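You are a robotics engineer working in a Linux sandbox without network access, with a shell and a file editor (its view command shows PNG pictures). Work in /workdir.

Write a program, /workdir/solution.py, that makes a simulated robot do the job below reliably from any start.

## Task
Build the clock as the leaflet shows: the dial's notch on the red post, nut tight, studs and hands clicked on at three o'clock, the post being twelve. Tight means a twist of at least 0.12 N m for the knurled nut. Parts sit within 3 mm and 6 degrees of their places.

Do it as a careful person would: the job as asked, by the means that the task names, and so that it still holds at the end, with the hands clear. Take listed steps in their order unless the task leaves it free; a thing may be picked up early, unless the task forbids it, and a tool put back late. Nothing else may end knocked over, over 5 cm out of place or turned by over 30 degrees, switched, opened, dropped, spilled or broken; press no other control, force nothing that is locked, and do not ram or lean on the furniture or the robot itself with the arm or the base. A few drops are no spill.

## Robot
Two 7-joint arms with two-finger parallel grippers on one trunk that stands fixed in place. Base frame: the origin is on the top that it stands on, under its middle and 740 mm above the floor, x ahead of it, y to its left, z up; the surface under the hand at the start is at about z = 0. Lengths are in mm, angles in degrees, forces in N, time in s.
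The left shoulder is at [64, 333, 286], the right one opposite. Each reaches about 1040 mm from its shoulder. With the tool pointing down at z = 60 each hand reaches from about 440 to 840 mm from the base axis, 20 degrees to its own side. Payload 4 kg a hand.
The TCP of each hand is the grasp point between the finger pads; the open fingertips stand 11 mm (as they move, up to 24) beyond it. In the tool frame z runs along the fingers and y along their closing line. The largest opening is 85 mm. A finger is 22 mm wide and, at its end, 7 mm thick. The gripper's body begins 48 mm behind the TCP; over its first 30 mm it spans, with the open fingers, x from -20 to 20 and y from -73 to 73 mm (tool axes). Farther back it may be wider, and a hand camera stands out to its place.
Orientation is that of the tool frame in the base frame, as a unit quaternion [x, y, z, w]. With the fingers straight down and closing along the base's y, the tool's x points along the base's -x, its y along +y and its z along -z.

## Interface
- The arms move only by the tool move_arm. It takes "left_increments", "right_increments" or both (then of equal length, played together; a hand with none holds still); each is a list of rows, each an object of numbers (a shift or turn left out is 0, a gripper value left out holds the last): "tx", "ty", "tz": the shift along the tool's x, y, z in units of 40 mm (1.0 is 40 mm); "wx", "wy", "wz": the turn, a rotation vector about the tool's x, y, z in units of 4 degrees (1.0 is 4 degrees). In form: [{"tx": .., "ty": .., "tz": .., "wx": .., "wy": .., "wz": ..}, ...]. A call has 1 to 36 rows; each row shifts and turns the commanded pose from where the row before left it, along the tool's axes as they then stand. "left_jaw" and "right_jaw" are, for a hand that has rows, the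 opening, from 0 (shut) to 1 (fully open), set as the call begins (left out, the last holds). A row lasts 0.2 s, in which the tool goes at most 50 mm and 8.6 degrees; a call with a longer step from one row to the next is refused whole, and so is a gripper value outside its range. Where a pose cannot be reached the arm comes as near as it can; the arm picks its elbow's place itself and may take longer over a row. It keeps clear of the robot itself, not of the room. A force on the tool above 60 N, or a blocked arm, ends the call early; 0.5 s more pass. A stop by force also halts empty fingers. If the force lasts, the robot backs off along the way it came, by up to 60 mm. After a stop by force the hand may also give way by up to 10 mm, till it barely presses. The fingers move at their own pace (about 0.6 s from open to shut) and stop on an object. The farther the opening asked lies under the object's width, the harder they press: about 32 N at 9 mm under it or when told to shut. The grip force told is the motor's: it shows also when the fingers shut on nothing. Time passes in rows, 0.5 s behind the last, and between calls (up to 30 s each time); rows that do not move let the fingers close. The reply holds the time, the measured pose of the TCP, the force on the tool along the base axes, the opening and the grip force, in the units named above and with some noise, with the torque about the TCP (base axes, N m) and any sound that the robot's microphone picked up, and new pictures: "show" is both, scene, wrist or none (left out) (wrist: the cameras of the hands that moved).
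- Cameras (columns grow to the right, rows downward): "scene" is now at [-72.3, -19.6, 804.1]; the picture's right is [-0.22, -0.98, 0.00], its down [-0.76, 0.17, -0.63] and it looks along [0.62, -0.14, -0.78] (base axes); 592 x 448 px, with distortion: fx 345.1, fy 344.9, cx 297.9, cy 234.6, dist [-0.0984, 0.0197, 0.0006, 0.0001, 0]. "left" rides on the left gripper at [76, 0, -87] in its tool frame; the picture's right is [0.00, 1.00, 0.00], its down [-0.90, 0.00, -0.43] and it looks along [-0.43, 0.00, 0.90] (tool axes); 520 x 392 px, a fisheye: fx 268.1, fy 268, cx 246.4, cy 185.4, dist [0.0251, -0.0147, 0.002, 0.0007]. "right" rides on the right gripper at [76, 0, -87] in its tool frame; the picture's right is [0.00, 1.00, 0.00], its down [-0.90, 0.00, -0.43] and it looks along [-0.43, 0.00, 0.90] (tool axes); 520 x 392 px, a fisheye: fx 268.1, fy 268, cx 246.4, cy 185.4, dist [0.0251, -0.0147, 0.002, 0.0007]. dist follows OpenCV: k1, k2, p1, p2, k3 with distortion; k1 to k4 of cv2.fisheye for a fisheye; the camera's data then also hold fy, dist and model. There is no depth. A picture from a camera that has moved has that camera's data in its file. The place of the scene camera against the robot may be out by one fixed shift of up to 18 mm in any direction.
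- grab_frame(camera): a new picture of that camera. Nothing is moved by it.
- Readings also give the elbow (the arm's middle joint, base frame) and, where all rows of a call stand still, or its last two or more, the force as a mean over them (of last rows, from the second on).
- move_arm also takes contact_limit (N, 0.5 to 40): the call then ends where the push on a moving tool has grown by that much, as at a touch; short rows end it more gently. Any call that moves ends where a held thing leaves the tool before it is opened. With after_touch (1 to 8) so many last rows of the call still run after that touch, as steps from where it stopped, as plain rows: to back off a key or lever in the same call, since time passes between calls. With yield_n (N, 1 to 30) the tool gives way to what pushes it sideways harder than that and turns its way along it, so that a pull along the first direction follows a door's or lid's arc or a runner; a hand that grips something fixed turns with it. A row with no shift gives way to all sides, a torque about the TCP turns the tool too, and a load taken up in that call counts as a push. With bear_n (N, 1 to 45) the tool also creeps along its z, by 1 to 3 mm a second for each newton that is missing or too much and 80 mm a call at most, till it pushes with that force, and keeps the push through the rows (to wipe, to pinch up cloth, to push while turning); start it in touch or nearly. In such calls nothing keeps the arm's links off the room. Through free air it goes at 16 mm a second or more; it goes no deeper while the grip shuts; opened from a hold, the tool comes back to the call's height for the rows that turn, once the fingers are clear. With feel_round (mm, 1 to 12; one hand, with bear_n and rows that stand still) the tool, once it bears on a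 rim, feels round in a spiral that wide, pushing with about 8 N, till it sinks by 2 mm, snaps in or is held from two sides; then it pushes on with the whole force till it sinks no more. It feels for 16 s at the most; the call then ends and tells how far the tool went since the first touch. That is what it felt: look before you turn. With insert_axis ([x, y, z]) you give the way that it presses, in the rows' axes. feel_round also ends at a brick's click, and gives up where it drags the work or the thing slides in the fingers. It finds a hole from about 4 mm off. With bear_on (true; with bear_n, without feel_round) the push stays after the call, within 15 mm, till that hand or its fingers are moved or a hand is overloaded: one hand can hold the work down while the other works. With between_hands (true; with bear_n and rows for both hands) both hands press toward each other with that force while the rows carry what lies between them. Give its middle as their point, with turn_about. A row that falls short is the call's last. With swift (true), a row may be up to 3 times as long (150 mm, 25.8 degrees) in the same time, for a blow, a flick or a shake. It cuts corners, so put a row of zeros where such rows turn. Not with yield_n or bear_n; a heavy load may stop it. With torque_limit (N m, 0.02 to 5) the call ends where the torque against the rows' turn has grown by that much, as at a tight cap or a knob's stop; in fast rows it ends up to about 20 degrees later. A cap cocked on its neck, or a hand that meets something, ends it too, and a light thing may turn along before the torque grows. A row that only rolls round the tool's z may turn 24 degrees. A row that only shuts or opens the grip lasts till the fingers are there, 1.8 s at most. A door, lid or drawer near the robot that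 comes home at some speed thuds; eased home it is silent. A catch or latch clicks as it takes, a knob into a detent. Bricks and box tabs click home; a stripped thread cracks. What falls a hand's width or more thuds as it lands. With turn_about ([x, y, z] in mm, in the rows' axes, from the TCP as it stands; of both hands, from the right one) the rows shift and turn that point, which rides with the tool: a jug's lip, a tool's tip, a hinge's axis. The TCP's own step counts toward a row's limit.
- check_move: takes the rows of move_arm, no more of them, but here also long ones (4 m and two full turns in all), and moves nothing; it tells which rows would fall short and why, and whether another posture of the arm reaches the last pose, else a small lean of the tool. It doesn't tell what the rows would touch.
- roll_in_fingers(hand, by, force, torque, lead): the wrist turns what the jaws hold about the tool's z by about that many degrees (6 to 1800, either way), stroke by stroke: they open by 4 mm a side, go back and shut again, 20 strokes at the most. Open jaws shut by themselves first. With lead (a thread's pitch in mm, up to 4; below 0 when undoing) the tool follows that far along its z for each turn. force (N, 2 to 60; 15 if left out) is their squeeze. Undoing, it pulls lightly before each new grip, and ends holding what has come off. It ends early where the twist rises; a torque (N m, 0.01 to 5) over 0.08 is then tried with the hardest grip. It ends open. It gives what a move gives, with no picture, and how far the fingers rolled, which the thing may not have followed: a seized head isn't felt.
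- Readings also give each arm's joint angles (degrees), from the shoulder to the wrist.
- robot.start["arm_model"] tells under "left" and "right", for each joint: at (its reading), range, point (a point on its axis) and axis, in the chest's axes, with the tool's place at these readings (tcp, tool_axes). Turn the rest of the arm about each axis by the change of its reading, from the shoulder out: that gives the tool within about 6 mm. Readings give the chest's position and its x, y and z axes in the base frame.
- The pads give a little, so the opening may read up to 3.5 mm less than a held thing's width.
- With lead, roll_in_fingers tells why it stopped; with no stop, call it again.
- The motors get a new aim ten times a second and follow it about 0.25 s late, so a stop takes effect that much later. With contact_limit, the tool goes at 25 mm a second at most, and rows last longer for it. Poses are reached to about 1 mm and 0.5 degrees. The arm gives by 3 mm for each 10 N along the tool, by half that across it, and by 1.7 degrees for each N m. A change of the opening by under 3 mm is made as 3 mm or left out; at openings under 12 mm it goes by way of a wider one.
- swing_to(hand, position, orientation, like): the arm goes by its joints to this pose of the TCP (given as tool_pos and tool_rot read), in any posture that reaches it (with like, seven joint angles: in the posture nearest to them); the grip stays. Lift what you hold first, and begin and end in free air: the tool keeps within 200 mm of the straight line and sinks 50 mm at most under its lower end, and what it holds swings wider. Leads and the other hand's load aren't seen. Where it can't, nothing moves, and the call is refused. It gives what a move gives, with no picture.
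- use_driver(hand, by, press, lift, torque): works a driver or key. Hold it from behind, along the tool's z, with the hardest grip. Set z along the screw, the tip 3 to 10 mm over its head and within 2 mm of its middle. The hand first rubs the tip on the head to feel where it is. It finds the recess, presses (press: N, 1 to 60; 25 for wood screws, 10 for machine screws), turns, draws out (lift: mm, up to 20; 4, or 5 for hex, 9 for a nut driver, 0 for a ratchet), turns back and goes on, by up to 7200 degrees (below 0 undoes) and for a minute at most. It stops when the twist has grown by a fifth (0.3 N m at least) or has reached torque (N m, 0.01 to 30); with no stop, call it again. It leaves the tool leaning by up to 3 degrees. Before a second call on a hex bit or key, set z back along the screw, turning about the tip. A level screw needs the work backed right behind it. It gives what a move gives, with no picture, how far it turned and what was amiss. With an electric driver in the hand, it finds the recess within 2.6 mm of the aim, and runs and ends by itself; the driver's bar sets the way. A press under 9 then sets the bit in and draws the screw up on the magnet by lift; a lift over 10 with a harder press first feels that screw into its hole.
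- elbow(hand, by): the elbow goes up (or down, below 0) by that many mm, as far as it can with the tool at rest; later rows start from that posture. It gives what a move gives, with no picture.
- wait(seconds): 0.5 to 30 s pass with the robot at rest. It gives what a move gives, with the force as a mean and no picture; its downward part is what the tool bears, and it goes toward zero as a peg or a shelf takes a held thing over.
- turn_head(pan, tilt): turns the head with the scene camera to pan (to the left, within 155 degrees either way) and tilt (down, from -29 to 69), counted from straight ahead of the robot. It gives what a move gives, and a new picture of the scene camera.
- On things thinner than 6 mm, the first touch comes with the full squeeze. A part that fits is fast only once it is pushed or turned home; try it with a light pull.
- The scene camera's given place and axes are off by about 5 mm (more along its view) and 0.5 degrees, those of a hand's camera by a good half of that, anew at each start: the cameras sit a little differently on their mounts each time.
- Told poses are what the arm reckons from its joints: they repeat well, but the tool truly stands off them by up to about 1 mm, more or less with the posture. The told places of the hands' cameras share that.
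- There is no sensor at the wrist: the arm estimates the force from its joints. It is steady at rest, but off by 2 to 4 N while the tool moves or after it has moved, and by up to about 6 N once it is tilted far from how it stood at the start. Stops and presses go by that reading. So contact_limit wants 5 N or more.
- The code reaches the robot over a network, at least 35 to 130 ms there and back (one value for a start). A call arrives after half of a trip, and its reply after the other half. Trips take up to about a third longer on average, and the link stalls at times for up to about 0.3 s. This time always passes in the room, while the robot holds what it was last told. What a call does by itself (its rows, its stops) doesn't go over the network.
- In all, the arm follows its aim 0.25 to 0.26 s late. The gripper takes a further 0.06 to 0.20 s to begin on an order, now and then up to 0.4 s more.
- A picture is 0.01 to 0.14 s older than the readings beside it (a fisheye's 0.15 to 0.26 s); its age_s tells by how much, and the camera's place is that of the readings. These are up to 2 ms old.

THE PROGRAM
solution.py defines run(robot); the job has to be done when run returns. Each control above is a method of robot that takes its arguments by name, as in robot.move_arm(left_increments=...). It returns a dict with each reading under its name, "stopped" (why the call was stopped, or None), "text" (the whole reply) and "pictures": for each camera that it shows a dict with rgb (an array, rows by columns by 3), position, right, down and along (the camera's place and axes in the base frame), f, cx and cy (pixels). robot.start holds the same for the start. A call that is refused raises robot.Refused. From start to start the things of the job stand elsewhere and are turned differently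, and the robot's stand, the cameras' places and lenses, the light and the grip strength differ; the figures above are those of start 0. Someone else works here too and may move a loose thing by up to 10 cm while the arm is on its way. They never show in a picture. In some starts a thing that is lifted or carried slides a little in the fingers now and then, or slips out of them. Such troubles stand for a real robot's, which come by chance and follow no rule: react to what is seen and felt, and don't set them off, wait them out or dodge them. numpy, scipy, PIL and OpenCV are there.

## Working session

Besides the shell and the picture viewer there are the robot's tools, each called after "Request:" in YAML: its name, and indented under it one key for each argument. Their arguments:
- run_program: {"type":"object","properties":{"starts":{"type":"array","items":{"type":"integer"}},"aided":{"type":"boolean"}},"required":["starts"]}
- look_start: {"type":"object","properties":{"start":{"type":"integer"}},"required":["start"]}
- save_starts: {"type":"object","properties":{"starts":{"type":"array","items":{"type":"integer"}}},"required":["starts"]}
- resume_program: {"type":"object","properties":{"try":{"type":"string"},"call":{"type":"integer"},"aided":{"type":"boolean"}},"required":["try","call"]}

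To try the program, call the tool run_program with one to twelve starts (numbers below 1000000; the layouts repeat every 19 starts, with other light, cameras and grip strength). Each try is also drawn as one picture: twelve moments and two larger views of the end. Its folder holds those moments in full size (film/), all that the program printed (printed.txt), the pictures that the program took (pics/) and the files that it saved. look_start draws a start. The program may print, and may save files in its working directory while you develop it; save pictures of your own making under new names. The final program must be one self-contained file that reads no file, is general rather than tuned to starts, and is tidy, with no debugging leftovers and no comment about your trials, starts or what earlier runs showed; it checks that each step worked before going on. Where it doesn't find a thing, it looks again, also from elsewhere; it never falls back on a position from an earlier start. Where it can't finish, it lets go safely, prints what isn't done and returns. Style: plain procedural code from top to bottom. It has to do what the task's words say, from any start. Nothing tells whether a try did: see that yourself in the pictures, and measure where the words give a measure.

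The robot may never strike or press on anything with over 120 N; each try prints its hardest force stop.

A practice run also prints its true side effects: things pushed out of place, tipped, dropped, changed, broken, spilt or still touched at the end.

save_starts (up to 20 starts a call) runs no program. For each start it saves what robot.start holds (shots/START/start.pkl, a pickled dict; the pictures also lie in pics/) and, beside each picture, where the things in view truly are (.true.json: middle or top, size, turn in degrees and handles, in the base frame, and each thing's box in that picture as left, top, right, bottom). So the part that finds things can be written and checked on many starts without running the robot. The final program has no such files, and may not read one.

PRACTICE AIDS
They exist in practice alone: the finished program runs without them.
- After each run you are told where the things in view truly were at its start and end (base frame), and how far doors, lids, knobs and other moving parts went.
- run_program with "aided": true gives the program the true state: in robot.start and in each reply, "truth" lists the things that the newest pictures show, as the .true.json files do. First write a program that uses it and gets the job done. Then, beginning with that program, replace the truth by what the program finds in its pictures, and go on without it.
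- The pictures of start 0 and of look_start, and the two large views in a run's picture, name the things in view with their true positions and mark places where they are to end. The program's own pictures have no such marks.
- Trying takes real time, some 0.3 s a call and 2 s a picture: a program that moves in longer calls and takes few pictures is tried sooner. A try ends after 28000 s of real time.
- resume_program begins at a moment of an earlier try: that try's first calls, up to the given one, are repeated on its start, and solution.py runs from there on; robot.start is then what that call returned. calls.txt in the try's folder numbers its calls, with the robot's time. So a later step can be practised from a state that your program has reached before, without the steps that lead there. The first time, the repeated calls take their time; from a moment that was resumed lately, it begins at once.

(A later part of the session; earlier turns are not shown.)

```bash
cd /workdir && ls && wc -l src/* && cat src/a_core.py src/b_fit.py
```

```text
b1.py
build.py
cal0.npy
e1.py
e10.py
e11.py
e12.py
e2.py
e3.py
e4.py
e5.py
e6.py
e7.py
e8.py
e9.py
ed.py
full.py
geo.py
k1.py
kin.py
lg.sh
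lib0.py
m1.py
m2.py
m3.py
m4.py
m5.py
mont.py
mounts.pkl
mv.py
off.py
pics
runs
s1.py
s10.py
s11.py
s2.py
s3.py
s4.py
s5.py
s6.py
s7.py
s8.py
s9.py
shots
solution.py
src
src_old
start0
t1.py
t2.py
t3.py
t4.py
t5.py
v
z.py
  327 src/a_core.py
  125 src/b_fit.py
  114 src/c_jig.py
  155 src/d_find.py
  161 src/e_grasp.py
  150 src/f_dial.py
  191 src/g_steps.py
   58 src/h_turn.py
   32 src/y_run.py
   46 src/zdev.py
 1359 total
"""Builds the poured wall clock in its jig, in the leaflet's order.

Lengths are in mm, angles in degrees, forces in N. A "place" is [x, y, z, yaw] in the base frame.
"""
from itertools import product

import cv2
import numpy as np
from scipy.ndimage import map_coordinates, uniform_filter1d
from scipy.spatial.transform import Rotation

# The robot.
SHOULDER = np.array([60.0, -330.0, 286.0])      # of the right arm, which does the work
WRIST, REACH = 310.0, 715.0                     # TCP to wrist, and shoulder to wrist at most
CAMERA = np.array([76.0, 0.0, -87.0])           # in the tool's axes
UP, STILL = np.array([0.0, 0.0, 1.0]), np.zeros(3)
TRAVEL_Z = 125.0                                # TCP height at which a held part clears everything on the board

# What is fixed on the board, in the board's axes: middle, half sizes and top.
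BOARD, RACK, BAR = (0, 0, 380, 167, 6), (265, -17, 66, 12, 18), (270, -92, 45, 4, 16)
HAND_RESTS = [(204, 61, 31, 7, 18), (214, 116, 41, 7, 18)]
PEDESTAL = (-225, 22, 36)

# The clock in its jig: the height of each part's underside, and the radius of the stud holes and the posts.
SEAT = {"movement": 36.0, "rubber washer": 52.0, "dial": 55.0, "brass washer": 61.0, "nut": 62.6, "stud": 61.0,
        "hour hand": 71.6, "minute hand": 78.1}
BUSH_TOP, SHAFT_TOP = 70.5, 84.5
DIAL_RADIUS, HOLE_RADIUS, RED_POST_RADIUS = 85.0, 68.75, 82.0

# Everything that the program knows while it runs.
known = {}


class Trouble(Exception):
    """A step that cannot be completed."""


# ---------------------------------------------------------------- geometry

def heading(angle):
    return np.array([np.cos(np.radians(angle)), np.sin(np.radians(angle)), 0.0])


def angle_of(vector):
    return np.degrees(np.arctan2(vector[1], vector[0]))


def wrap(angle, period=360.0):
    return (angle + period / 2) % period - period / 2


def turn(vector):
    """Rotation matrix of a rotation vector in degrees."""
    return Rotation.from_rotvec(vector, degrees=True).as_matrix()


def turn_vector(matrix):
    return Rotation.from_matrix(matrix).as_rotvec(degrees=True)


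def at(xy, z):
    return np.array([xy[0], xy[1], z], float)


def apart(a, b):
    return float(np.hypot(a[0] - b[0], a[1] - b[1]))


def to_base(place, points):
    return np.asarray(points, float) @ turn(UP * place[3]).T + place[:3]


def to_local(place, points):
    return (np.asarray(points, float) - place[:3]) @ turn(UP * place[3])


def downward(yaw, lean=0.0):
    """Tool pointing down, its camera looking along yaw, the fingers leaning that way by lean."""
    return turn(UP * yaw) @ turn([0.0, 180.0 - lean, 0.0])


# ---------------------------------------------------------------- moving the arms

def command(name, **arguments):
    known["reply"] = getattr(known["robot"], name)(**{key: value for key, value in arguments.items() if value is not None})
    known["sounds"] += str(known["reply"].get("heard", ""))
    return known["reply"]


def pose(hand="right"):
    reply = known["reply"]
    return np.array(reply[hand + "_tool_pos"], float), Rotation.from_quat(reply[hand + "_tool_rot"]).as_matrix()


def gap(hand="right"):
    return known["reply"][hand + "_finger_gap"]


def force(hand="right"):
    return np.array(known["reply"][hand + "_ft_force"], float)


def tip_reach(opening):
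    """How far the fingertips stand beyond the TCP at this opening."""
    return np.sqrt(57.4 ** 2 - (opening / 2 - 5.4) ** 2) - 33.1


def follow(hand, poses, step=45.0, swing=8.0, still=0, jaw=None, **options):
    """Goes through the poses on straight lines, from the pose last commanded."""
    position, rotation = known["aim"][hand]
    rows = []
    for goal, goal_rotation in poses:
        spin = turn_vector(rotation.T @ goal_rotation)
        rolls_only = np.linalg.norm(goal - position) < 0.01 and np.hypot(*spin[:2]) < 0.01
        count = int(max(np.linalg.norm(goal - position) / step, np.linalg.norm(spin) / (22 if rolls_only else swing))) + 1
        for i in range(count):
            shift = (rotation @ turn(spin * i / count)).T @ (goal - position) / count
            values = np.r_[shift / 40, spin / count / 4]
            rows.append(dict(zip(("tx", "ty", "tz", "wx", "wy", "wz"), map(float, values))))
        position, rotation = np.array(goal, float), goal_rotation
    rows += [{}] * still
    if jaw is not None:
        options[hand + "_jaw"] = float(np.clip(jaw / 85, 0, 1))
    known["aim"][hand] = position, rotation
    for first in range(0, len(rows), 36):
        reply = command("move_arm", **{hand + "_increments": rows[first:first + 36]}, **options)
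        if reply["stopped"]:
            known["aim"][hand] = pose(hand)
            break
    return reply


def move(position, rotation=None, hand="right", **options):
    rotation = known["aim"][hand][1] if rotation is None else rotation
    return follow(hand, [(np.array(position, float), rotation)], **options)


def shift(vector, hand="right", **options):
    return move(known["aim"][hand][0] + vector, None, hand, **options)


def approach(position, rotation, lifts=(14.0, 7.0, 0.0), limit=8):
    """Comes down to a pose in steps, taking out after each what the arm is off. False where it touches on the way."""
    trim = np.zeros(3)
    for number, lift in enumerate(lifts):
        goal = position + lift * UP
        step = 30 if number == 0 else 2.5
        if move(goal + trim, rotation, step=step, contact_limit=limit if number else None)["stopped"]:
            return False
        trim = np.clip(trim + 0.7 * (goal - pose()[0]) / (1 + 0.4 * number), -2, 2)
    return True


def set_jaw(opening):
    shift(STILL, jaw=opening, still=2)


def yaw_of(rotation):
    return angle_of(rotation[:, 1]) - 90


def bearing(point):
    return angle_of(point[:3] - SHOULDER)


def roll_of(yaw, point):
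    """The yaw of a downward tool against its arm; the wrist covers about 15 to 345 of it."""
    return (yaw - bearing(point)) % 360


def roll_now():
    """The tool's roll, with the wrist joint telling which turn of it this is."""
    position, rotation = known["aim"]["right"]
    rough = known["reply"]["right_joint angles"][6] + 170
    return rough + wrap(roll_of(yaw_of(rotation), position) - rough)


def lean_for(point):
    """The lean that a tool at roll 180 needs to work at a far point."""
    return -float(np.clip((apart(point, SHOULDER) - 680) / 4, 0, 45))


def reachable(position, rotation):
    wrist = at(position, max(position[2], 100)) - WRIST * rotation[:, 2]
    return np.linalg.norm(wrist - SHOULDER) < REACH and 20 < roll_of(yaw_of(rotation), position) < 340


def travel(position, yaw, lean=0.0, height=TRAVEL_Z, **options):
    """Takes the tool over everything to a new pose, rolling the way that the wrist allows. False where it falls short."""
    start, rotation = known["aim"]["right"]
    rolls = roll_now(), roll_of(yaw, position)
    leans = np.degrees(np.arctan2(rotation[:, 2] @ heading(yaw_of(rotation)), -rotation[2, 2])), lean
    a, b = at(start, max(start[2], height)), at(position, max(position[2], height))
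    poses = [(a, rotation)] if a[2] > start[2] + 1 else []
    parts = int(max(abs(rolls[1] - rolls[0]) / 30, apart(a, b) / 170)) + 1
    for part in np.arange(1, parts + 1) / parts:
        point = a + (b - a) * part
        poses.append((point, downward(bearing(point) + np.interp(part, [0, 1], rolls), np.interp(part, [0, 1], leans))))
    if b[2] > position[2]:
        poses.append((np.array(position, float), downward(yaw, lean)))
    return arrive(poses, **options)


def arrive(poses, still=2, **options):
    """Follows the poses and tells whether the tool got to the last of them."""
    stopped = follow("right", poses, still=still, **options)["stopped"]
    position, rotation = known["aim"]["right"] = pose()
    return not stopped and np.linalg.norm(position - poses[-1][0]) < 6 and np.linalg.norm(turn_vector(rotation.T @ poses[-1][1])) < 3


# ---------------------------------------------------------------- the cameras

def view_of(picture, camera):
    axes = np.array([picture["right"], picture["down"], picture["along"]], float).T
    view = dict(picture, camera=camera, axes=Rotation.from_matrix(axes).as_matrix())
    view["image"] = cv2.GaussianBlur(np.asarray(picture["rgb"], np.float32), (0, 0), 0.6)
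    view["free"] = np.ones(view["image"].shape[:2], np.uint8)
    if camera != "scene":
        view["tool"], view["gap"] = pose(camera), gap(camera)
        mask_gripper(view)
    return view


def look(camera="right"):
    return view_of(known["robot"].grab_frame(camera=camera)["pictures"][camera], camera)


def camera_pose(view):
    """The told pose of the camera, corrected by what was measured of its mount."""
    mount = view["mount"] if "mount" in view else known["mount"][view["camera"]]
    return view["position"] + view["axes"] @ mount[:3], view["axes"] @ turn(mount[3:])


def project(view, points):
    origin, axes = camera_pose(view)
    q, k = (np.asarray(points, float) - origin) @ axes, view["dist"]
    radius = np.maximum(np.hypot(q[..., 0], q[..., 1]), 1e-9)
    if view["model"] == "fisheye":
        bent = np.minimum(np.arctan2(radius, q[..., 2]), 1.6)
        bent = bent * np.polyval([k[3], k[2], k[1], k[0], 1], bent ** 2)
    else:
        bent = np.minimum(radius / np.maximum(q[..., 2], 1e-3), 3.0)
        bent = bent * np.polyval([k[1], k[0], 1], bent ** 2)
    scale = bent / radius
    return np.stack([view["f"] * scale * q[..., 0] + view["cx"], view["fy"] * scale * q[..., 1] + view["cy"]], -1)


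def mask_gripper(view):
    """Marks the pixels that the gripper and the lens's rim hide."""
    position, rotation = view["tool"]
    half, tip = view["gap"] / 2, tip_reach(view["gap"])
    hidden = np.zeros_like(view["free"])
    boxes = [(-22, 22, -76, 76, -85, -45)]
    for side in (1, -1):
        boxes.append((-12, 12, side * (half - 1), side * (half + 9), tip - 38, tip + 1))
        boxes.append((-12, 12, side * (half + 5), side * (half + 16), tip - 38, tip - 14))
        boxes.append((-20, 20, side * (half - 1), side * 76, -50, tip - 36))
    for box in boxes:
        corners = np.array(np.meshgrid(*[np.linspace(box[i], box[i + 1], 4) for i in (0, 2, 4)])).reshape(3, -1).T
        hull = cv2.convexHull(np.round(project(view, corners @ rotation.T + position)).astype(np.int32))
        cv2.fillConvexPoly(hidden, hull, 1)
    rows, columns = np.indices(hidden.shape)
    hidden[np.hypot(columns - view["cx"], rows - view["cy"]) > 285] = 1
    view["free"] = 1 - cv2.dilate(hidden, np.ones((7, 7), np.uint8))


def sample(image, pixels):
    return map_coordinates(image, [pixels[..., 1], pixels[..., 0]], order=1, mode="constant")


def top_view(view, image, middle, z, half, scale):
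    """An image of this view as seen on the level z from above: rows along y, columns along x."""
    steps = np.arange(-half, half + scale / 2, scale)
    x, y = np.meshgrid(middle[0] + steps, middle[1] + steps)
    points = np.stack([x, y, np.full_like(x, z)], -1)
    pixels = project(view, points)
    return sample(image, pixels), sample(view["free"].astype(np.float32), pixels) > 0.99, points


def match(view, image, middle, z, reach, scale, pattern, size, yaws=(0,), count=1):
    """The places within reach of a middle where pattern(x, y) lies best on the image, each with how strongly it shows.

    The pattern is +1 where the image should be high and -1 where it should be low, and spreads out by size."""
    top, seen, points = top_view(view, image, middle, z, reach + size, scale)
    near = np.linalg.norm(points - at(middle, z), axis=2) < reach
    steps = np.arange(-int(size / scale), int(size / scale) + 1) * scale
    x, y = np.meshgrid(steps, steps)
    layers = np.dstack([seen, seen * top]).astype(np.float32)
    best, best_yaw = np.full(top.shape, -9.0), np.zeros(top.shape)
    for yaw in yaws:
        c, s, _ = heading(yaw)
        signs = pattern(c * x + s * y, c * y - s * x)
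        score, share = 0.0, 1.0
        for sign in (1, -1):
            kernel = (signs == sign).astype(np.float32) / np.sum(signs == sign)
            weight, total = cv2.split(cv2.filter2D(layers, -1, kernel, borderType=cv2.BORDER_CONSTANT))
            score = score + sign * total / np.maximum(weight, 0.01)
            share = np.minimum(share, weight)
        better = near & (share > 0.55) & (score > best)
        best[better], best_yaw[better] = score[better], yaw
    peaks = []
    for _ in range(count):
        index = np.unravel_index(np.argmax(best), best.shape)
        peaks.append((np.r_[points[index], best_yaw[index]], float(best[index])))
        best[np.linalg.norm(points - points[index], axis=2) < min(size, 30)] = -9.0
    return peaks


def disc(outer, inner=-np.inf):
    """The signed distance from a disc or a ring."""
    return lambda x, y: np.maximum(np.hypot(x, y) - outer, inner - np.hypot(x, y))


def strip(first, last, half_width):
    """The signed distance from a rectangle that lies along x."""
    return lambda x, y: np.maximum(np.maximum(first - x, x - last), np.abs(y) - half_width)


def rimmed(rim, *shapes):
    """The pattern of a thing made of these shapes: +1 on it and -1 on a rim around it."""
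    def pattern(x, y):
        distance = np.min([shape(x, y) for shape in shapes], 0)
        return 2 * (distance < 0) - (distance < rim)

    return pattern


def brightness(view):
    return np.sqrt(view["image"].mean(2) / 255)


def darkness(view):
    return -brightness(view)


def red_light(view):
    return view["image"][..., 0] / 255


def yellowness(view):
    return view["image"] @ [1, 1, -2] / (view["image"].sum(2) + 30)


def brassiness(view):
    """Yellowness with the wood toned down."""
    return 2 * np.clip(yellowness(view), 0, 0.5) ** 2


def gleam(view):
    """High on the well lit top of a brass part, low on its wall."""
    return view["image"] @ [0.5, 0.5, -1] / np.sqrt(255 * np.median(view["image"]) + 1)


def warmth(view):
    """Red over blue, as a logarithm: high on wood and brass, low on the blue board."""
    return np.log((view["image"][..., 0] + 8) / (view["image"][..., 2] + 8))


def redness(view):
    return np.log((view["image"][..., 0] + 8) / (view["image"][..., 1] + 8))


# ---------------------------------------------------------------- fitting outlines to pictures
# An outline has a row for each edge point: x, y, z, the outward direction, and the wall's depth below it.

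def ring(radius, z, wall=0.0, middle=(0.0, 0.0), count=28):
    """A round edge; a radius below zero makes it the edge of a hole."""
    angles = np.arange(count) * 360 / count
    out = np.c_[np.cos(np.radians(angles)), np.sin(np.radians(angles))]
    return np.c_[middle + radius * out, np.full(count, z), angles, np.full(count, wall)]


def path(corners, z, wall=0.0, spacing=4.0):
    """Straight edges through these corners, with the thing on their left."""
    rows = []
    for a, b in zip(np.array(corners[:-1], float), np.array(corners[1:], float)):
        count = max(int(apart(a, b) / spacing), 1)
        rows += [[*(a + (b - a) * (i + 1) / (count + 1)), z, angle_of(b - a) - 90, wall] for i in range(count)]
    return np.array(rows)


def box(half_x, half_y, z, wall=0.0, spacing=4.0):
    return path([(half_x, -half_y), (half_x, half_y), (-half_x, half_y), (-half_x, -half_y), (half_x, -half_y)],
                z, wall, spacing)


def draw(view, outline, place):
    """The pixels of an outline at a place, and the outward direction at each of them.

    A wall that faces the camera shows its foot. Two more values in the place tilt the thing."""
    rotation = turn(UP * place[3]) if len(place) == 4 else turn([*place[4:6], 0]) @ turn(UP * place[3])
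    angles = np.radians(outline[:, 3])
    out = np.c_[np.cos(angles), np.sin(angles), 0 * angles] @ rotation.T
    points = outline[:, :3] @ rotation.T + place[:3]
    facing = np.sum((camera_pose(view)[0] - points) * out, 1) > 0
    points = points - np.outer(facing * outline[:, 4], rotation[:, 2])
    pixels = project(view, points)
    along = project(view, points + 0.1 * np.cross(rotation[:, 2], out)) - pixels
    return pixels, np.c_[-along[:, 1], along[:, 0]] / np.linalg.norm(along, axis=1, keepdims=True)


def contrast(view, image, outline, place):
    """How much higher the image is just inside an outline than just outside it."""
    pixels, out = draw(view, outline, place)
    seen = sample(view["free"].astype(np.float32), pixels) > 0.5
    return np.sum((sample(image, pixels - 1.5 * out) - sample(image, pixels + 1.5 * out))[seen]) / max(np.sum(seen), len(seen) / 2)


def find_edges(view, image, pixels, out, width):
    """Where the image falls most steeply across an outline: the pixels, the fall, and which ones are in sight."""
    steps = np.arange(-width - 1, width + 1.01, 0.25)
    grid = pixels[:, None] + out[:, None] * steps[:, None]
    values = sample(image, grid)
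    fall = values[:, :-6] - values[:, 6:]
    rows, best = np.arange(len(pixels)), np.clip(fall.argmax(1), 1, fall.shape[1] - 2)
    a, b, c = fall[rows, best - 1], fall[rows, best], fall[rows, best + 1]
    offset = steps[3 + best] + 0.125 * np.clip((a - c) / np.minimum(a - 2 * b + c, -1e-9), -2, 2)
    seen = sample(view["free"].astype(np.float32), grid[:, ::4]).min(1) > 0.5
    return pixels + out * offset[:, None], np.where((b >= a) & (b >= c), b, 0.0), seen


def fit(views, layer, drawing, start, spread, widths, least=0.02):
    """The values for which drawing(view, values) lies on the edges of the views' layer, and the share that does.

    spread says how far each value may be from its start; widths are the pixels searched in each round."""
    values, spread = np.array(start, float), np.array(spread, float)
    images, free, share = [layer(view) for view in views], np.flatnonzero(spread), 0.0
    for width in widths:
        drawn = [drawing(view, values) for view in views]
        found = [find_edges(view, image, *lines, width) for view, image, lines in zip(views, images, drawn)]
        pixels, out = (np.concatenate(part) for part in zip(*drawn))
        edges, fall, seen = (np.concatenate(part) for part in zip(*found))
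        slopes = []
        for index in free:
            moved = values + 0.01 * (np.arange(len(values)) == index)
            change = np.concatenate([drawing(view, moved)[0] for view in views]) - pixels
            slopes.append(np.clip(np.sum(change * out, 1) / 0.01, -30, 30))
        slopes, miss, good = np.array(slopes).T, np.sum((edges - pixels) * out, 1), seen & (fall > least)
        step = np.zeros(len(free))
        for _ in range(5):
            weight = good / np.hypot(1, (miss - slopes @ step) / (0.3 * width)) / 0.6
            step = np.linalg.lstsq(np.r_[slopes * weight[:, None], np.diag(1 / spread[free])],
                                   np.r_[miss * weight, ((start - values) / np.maximum(spread, 1e-9))[free]], rcond=None)[0]
        values[free] += step
        share = np.sum(good & (np.abs(miss - slopes @ step) < 0.7)) / max(np.sum(seen), 0.25 * len(seen))
    return values, float(share)


def fit_place(views, layer, outline, place, spread, widths=(4, 3, 2, 1.5), least=0.02):
    return fit(views, layer, lambda view, values: draw(view, outline, values), place, spread, widths, least)
```

```bash
cd /workdir && cat src/c_jig.py src/d_find.py
```

```text
# ---------------------------------------------------------------- the board and the jig

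JIG_RIM = np.vstack([box(36.8, 36.8, 43)] + [ring(7, 55, middle=HOLE_RADIUS * heading(a)[:2], count=16) for a in (0, 90, 180, 270)])

# Where the hand camera looks for things from: the TCP in the board's axes.
LOOKOUTS = [(250, -25, 190), (250, 120, 190), (30, -25, 190), (30, 110, 190), (420, 20, 190), (-130, -10, 190)]


def find_board():
    """Finds the blue board with the scene camera."""
    def pattern(x, y):
        return 2 * (strip(-380, 380, 167)(x, y) < 0) - (strip(-410, 410, 197)(x, y) < 0).astype(int) - (strip(-340, 340, 127)(x, y) < 0)

    for pan in (None, -25, -50, 0, 25):
        if pan is not None:
            command("turn_head", pan=pan, tilt=50)
        view = look("scene")
        place, score = match(view, -np.clip(warmth(view), -0.8, 0.8), [650, -300], BOARD[4], 500, 7, pattern, 460, np.arange(46, 226, 2))[0]
        log("board", place, score)
        if score > 0.15:
            known["board"] = np.r_[at(place, 0), place[3]]
            return
    raise Trouble("the work board is not in sight")


def look_out(u, v, z):
    """A view across the board from this point above it."""
    point = to_base(known["board"], [u, v, z])
    lean = lean_for(point + 30 * heading(bearing(point)))
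    travel(point, known["board"][3] + (90 if lean == 0 else 50), lean, jaw=85)
    return look()


def measure_board():
    """Corrects the board's place by its stud rack."""
    for lookout in LOOKOUTS[:2] + [(230, -10, 150)]:
        view, board = look_out(*lookout), known["board"]
        rack, _ = match(view, np.clip(warmth(view), -0.3, 0.5), to_base(board, [*RACK[:2], 0]), RACK[4], 70, 2,
                        rimmed(10, strip(-64, 64, 11)), 80, board[3] + np.arange(-8, 9, 2))[0]
        rack, share = fit_place([view], red_light, box(*RACK[2:4], 0), rack, [5, 5, 0, 3], (5, 4, 3, 2, 1.5))
        log("rack", rack, share)
        if share > 0.55:
            known["board"] = np.r_[to_base(rack, [-RACK[0], -RACK[1], -RACK[4]]), rack[3]]
            return
    raise Trouble("the stud rack is not in sight")


def find_jig():
    """Finds the jig from above the board, then measures it and the mount of the hand camera from four sides."""
    yaw = known["board"][3] - 90
    for u in (100, 20, 200):
        travel(to_base(known["board"], [u, 0, 310]), yaw, jaw=85)
        view = look()
        place, _ = match(view, np.clip(warmth(view), -0.3, 0.5), known["board"], 43, 330, 3, rimmed(19, strip(-35, 35, 35)), 78, np.arange(0, 90, 5))[0]
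        views = []
        for way, z in ((0, 150), (90, 110), (180, 100), (270, 130)):
            travel(at(place, z) + heading(yaw + way) * (54 - 0.4 * z), yaw + way)
            views.append(dict(look(), index=len(views)))
        jig, mount, share = calibrate(views, np.r_[place[:2], 0, place[3]])
        log("jig", jig, mount, share)
        if share > 0.7:
            known["mount"]["right"] = mount
            known["jig"], known["landmark"] = np.r_[jig[:3], twelve_way(views, jig)], (red_light, JIG_RIM)
            return
    raise Trouble("the jig is not in sight")


def calibrate(views, jig):
    """The jig's place and the camera's mount that fit these views; each view may be a little off as well."""
    def drawing(outline):
        return lambda view, values: draw(dict(view, mount=values[4:10] + np.r_[values[10:].reshape(-1, 3)[view["index"]], 0, 0, 0]),
                                         outline, values[:4])

    count = 3 * len(views)
    values, _ = fit(views, warmth, drawing(box(36.8, 36.8, 43, 23)), np.r_[jig, np.zeros(6 + count)],
                    [20, 20, 0, 10, 6, 6, 6, 0, 0, 0] + [0] * count, (18, 10, 6), 0.05)
    values, share = fit(views, red_light, drawing(JIG_RIM), values,
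                        [20, 20, 0, 10, 6, 6, 6, 0.5, 0.5, 0.5] + [0.4] * count, (5, 4, 3, 2, 1.5, 1.5))
    return values[:4], values[4:10], share


def twelve_way(views, jig):
    """The direction from the jig's middle to its red post."""
    ways = jig[3] + np.arange(4) * 90
    reds = [sum(sample(redness(view), project(view, at(jig, 62) + RED_POST_RADIUS * heading(way))[None])[0] for view in views) for way in ways]
    return wrap(ways[np.argmax(reds)])


def track_jig(view):
    """Measures the jig anew, by what shows of it or of its dial. False where it isn't where it was."""
    jig, share = fit_place([view], *known["landmark"], known["jig"], [3, 3, 0, 3], (7, 4, 3, 2, 1.5))
    log("  track", jig - known["jig"], share)
    if share > 0.4:
        known["jig"] = jig
    return share > 0.4


def find_jig_again(lean=0.0):
    """Looks for the jig round the place that it was moved from, whatever the hand holds."""
    posts = [lambda x, y, post=HOLE_RADIUS * heading(way): np.hypot(x - post[0], y - post[1]) - 7 for way in (0, 90, 180, 270)]
    pattern, z = (rimmed(9, disc(DIAL_RADIUS, 70)), 61) if "dial" in known["fitted"] else (rimmed(6, *posts), 55)
    for roll in (180, 110, 250):
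        old = known["jig"]
        yaw = bearing(old) + roll
        travel(at(old, 260) + 45 * heading(yaw), yaw, lean)
        view = look()
        place, _ = match(view, known["landmark"][0](view), old, z, 140, 2, pattern, 95, old[3] + np.arange(-45, 45, 3))[0]
        known["jig"] = np.r_[place[:2], 0, notch_way(view, at(place, SEAT["dial"])) if "dial" in known["fitted"] else twelve_way([view], place)]
        if track_jig(view):
            return
        known["jig"] = old
    raise Trouble("the jig has gone out of sight")


# ---------------------------------------------------------------- finding the parts

def hand_outline(tip, widest, half_width):
    """The outline of a clock hand that points along x from its hub."""
    return np.vstack([ring(6, 5.5, 2, count=24)[[4, 5, 6, 7, 8, 16, 17, 18, 19, 20]],
                      path([(-7, 3.2), (-16, 3.2), (-16, -3.2), (-7, -3.2)], 5.5, 2, 2),
                      path([(7, -3.2), (widest, -half_width), (tip, 0), (widest, half_width), (7, 3.2)], 5.5, 2, 3)])


def lying_stud_outline():
    """The outline of a stud on its side, its pin along x."""
    def face(x, radius, offsets):
        return [[x, y, 6 + np.sqrt(radius ** 2 - y ** 2), 180 * (x < 0), 2 * np.sqrt(radius ** 2 - y ** 2)] for y in offsets]

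    sides = [[x, side * half, 6, side * 90, 0] for side in (1, -1) for half, xs in ((6, range(-2, 4)), (1.9, (6, 7, 8))) for x in xs]
    return np.array(sides + face(-4, 5, range(-3, 4)) + face(4, 6, (-4.5, -3.5, 3.5, 4.5)) + face(8.8, 2, (-0.5, 0.5)), float)


def part(outline, layer, shapes, length, width, turns=0, tips=(1.5, 3.5), squeeze=9):
    """How a part looks and how it is held.

    length is how far it reaches from its middle, width what the fingers span, turns the angle by which its looks
    repeat; tips are the heights over its underside that the fingertips may go down to."""
    rim = 2.5 + width / 12
    return dict(outline=outline, layer=layer, pattern=rimmed(rim, *shapes), size=length + rim, width=width, turns=turns,
                tips=tips, squeeze=squeeze)


# A part's place is the middle of its underside (of a hand's hub, of a stud's head). A lying stud's pin points along its yaw.
PARTS = {
    "movement": part(box(27.8, 27.8, 15.6, 15.2), darkness, [strip(-28, 28, 28)], 42, 56, 90, tips=(8.5, 11.5)),
    "rubber washer": part(ring(10.8, 2.5, 2.5), darkness, [disc(11, 4.5)], 11, 22, tips=(-1.5, 0), squeeze=3),
    "brass washer": part(ring(8.3, 1.6, 1.6), yellowness, [disc(8, 4)], 8, 16, tips=(-1.5, 0), squeeze=4),
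    "nut": part(ring(7.85, 8, 7.6), yellowness, [disc(7.8, 3.5)], 8, 16),
    "nut top": part(ring(7.6, 7), gleam, [disc(7.8, 3.5)], 8, 16),
    "stud": part(ring(5.7, 8, 7.6), yellowness, [disc(6)], 6, 12),
    "pin-up stud": part(ring(6.35, 8, 7.6), yellowness, [disc(6)], 6, 12),
    "lying stud": part(lying_stud_outline(), yellowness, [strip(-4, 4, 6), strip(4, 9, 2)], 9, 12, 360, tips=(1.5, 3)),
    "hour hand": part(hand_outline(45, 24, 5.5), darkness, [disc(6), strip(-16, 42, 3.5), strip(14, 32, 5)], 42, 12, 360, tips=(1.2,)),
    "minute hand": part(hand_outline(64, 35, 4.2), darkness, [disc(6), strip(-16, 58, 3.5)], 58, 12, 360, tips=(1.2,)),
}
HANDS = ("hour hand", "minute hand")


def spot(name, view, middle, z, reach, scale, count=1):
    """The likeliest places of a part that lies at about the height z, each with its score."""
    part = PARTS[name]
    middle_z = np.mean(part["outline"][:, 2] - part["outline"][:, 4] / 2)
    yaws = np.arange(0, part["turns"] or 1, min(250 / part["size"], 10))
    image = brassiness(view) if part["layer"] is yellowness else part["layer"](view)
    peaks = match(view, image, middle, z + middle_z, reach, scale, part["pattern"], part["size"], yaws, count)
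    return [(place - [0, 0, middle_z, 0], score) for place, score in peaks]


def measure(name, views, place, play=3.0, shift=3.0):
    """A part's place as these views show it, and the share of its outline that they show there."""
    part = PARTS[name]
    widths = (7, 4, 3, 2, 2) if name == "movement" else (4, 3, 2, 2)
    return fit_place(views, part["layer"], part["outline"], place, [shift, shift, play, 6 * bool(part["turns"])], widths)


def clearest(name, view, places):
    """Of these places, the one where the view shows a part's outline most clearly."""
    image = PARTS[name]["layer"](view)
    return max(places, key=lambda place: contrast(view, image, PARTS[name]["outline"], place))


def locate(name, views, guess):
    """Measures a part near a guess, from a view straight above it and a slanting one."""
    size, origin = PARTS[name]["size"], camera_pose(views[0])[0]
    place, _ = spot(name, views[0], guess, guess[2], 9 + size / 8, 0.3 + size / 100)[0]
    ray = np.r_[(origin - place[:3]) / (origin[2] - place[2]), 0]
    return measure(name, views, clearest(name, views[1], [place + rise * ray for rise in range(-12, 17)]))


def brass_kind(view, place):
    """Tells the brass parts apart by their middles, as seen from straight above."""
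    def rings(layer, *radii):
        image = layer(view)
        return [sample(image, project(view, to_base(place, ring(radius, 6)[:, :3]))) for radius in radii]

    middle, face, ground = (np.median(values) for values in rings(yellowness, 1.5, 4.8, 11))
    pin, head, outside = rings(brightness, 1.8, 3.7, 11)
    if middle - ground < 0.75 * (face - ground):
        return "nut" if pin.mean() < 0.8 * np.median(outside) else "brass washer"
    if head.std() > 0.05 * head.mean():
        return "lying stud"
    return "pin-up stud" if pin.mean() < 0.937 * head.mean() else "stud"


def identify(name, views, guess):
    """What lies near a guess, of the parts that look like this one: its kind, its place and its outline's share."""
    kinds = HANDS if name in HANDS else [name]
    if PARTS[name]["layer"] is yellowness:
        guess, _ = locate(name, views, guess)
        kinds = [brass_kind(views[0], guess)]
    return max(((kind, *locate(kind, views, guess)) for kind in kinds), key=lambda entry: entry[2])


def resting_height(kind, place):
    """The height of the surface that a measured part rests on, where a known one fits. A stud may stand on its pin."""
    u, v, z = to_local(known["board"], place[:3] + 0.8 * UP)
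    levels = [0, SEAT["stud"]] + [top for x, y, half_x, half_y, top in [BOARD, RACK, BAR] + HAND_RESTS
                                  if abs(u - x) < half_x + 4 and abs(v - y) < half_y + 4]
    level = min(levels + [level + 5 for level in levels if kind == "stud"], key=lambda level: abs(level - z))
    return level if abs(level - z) < 3 else z


def on_clock(view, place):
    """Whether the line of sight to a place passes through what has been built so far."""
    origin, radius = camera_pose(view)[0], DIAL_RADIUS + 5 if "dial" in known["fitted"] else 45
    return any(apart(origin + (place[:3] - origin) * (origin[2] - z) / (origin[2] - place[2]), known["jig"]) < radius for z in (50, 70))


def candidates(name, view):
    """The places in a look-out view that may hold a loose part, the likeliest first."""
    found = []
    for place, score in spot(name, view, view["tool"][0], 10, 270, 1.3 + PARTS[name]["size"] / 40, 12):
        u, v, _ = to_local(known["board"], place[:3])
        if abs(u) < 520 and abs(v) < 190 and not on_clock(view, place):
            fitted, share = measure(name, [view], place, 1.0)
            found.append((score * (0.2 + share), fitted))
    log("  candidates", name, [(round(m, 2), np.round(to_local(known["board"], p[:3])[:2]).tolist()) for m, p in sorted(found, key=lambda entry: -entry[0])[:6]])
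    return [place for merit, place in sorted(found, key=lambda entry: -entry[0]) if merit > 0.05]


def close_views(guess):
    """A view from straight above a point and a slanting one."""
    lean, yaw = lean_for(guess), bearing(guess) + np.clip(roll_now(), 150, 210)
    z = max(guess[2] + 70, 120 if apart(guess, known["jig"]) < 230 else 85)
    travel(at(guess, z) - at(downward(yaw, lean) @ CAMERA, 0), yaw, lean, jaw=85)
    above = look()
    travel(at(guess, z), yaw, lean, height=z)
    return above, look()


def guesses(name, hints):
    """Yields places to look for a part at: the hints, then what the look-outs suggest."""
    yield from hints
    for lookout in LOOKOUTS:
        yield from candidates(name, look_out(*lookout))[:3]


def find(name, hints=()):
    """Searches for a loose part; gives its kind, its place and the two close views of it."""
    tried = []
    for guess in guesses(name, hints):
        if all(apart(guess, other) > 8 for other in tried):
            tried.append(guess)
            views = close_views(guess)
            kind, place, share = identify(name, views, guess)
            log("  found", kind, place, share)
            if kind.endswith(name) and share > 0.45:
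                return kind, np.r_[place[:2], resting_height(kind, place), place[3]], views
    raise Trouble("the %s is nowhere in sight" % name)
```

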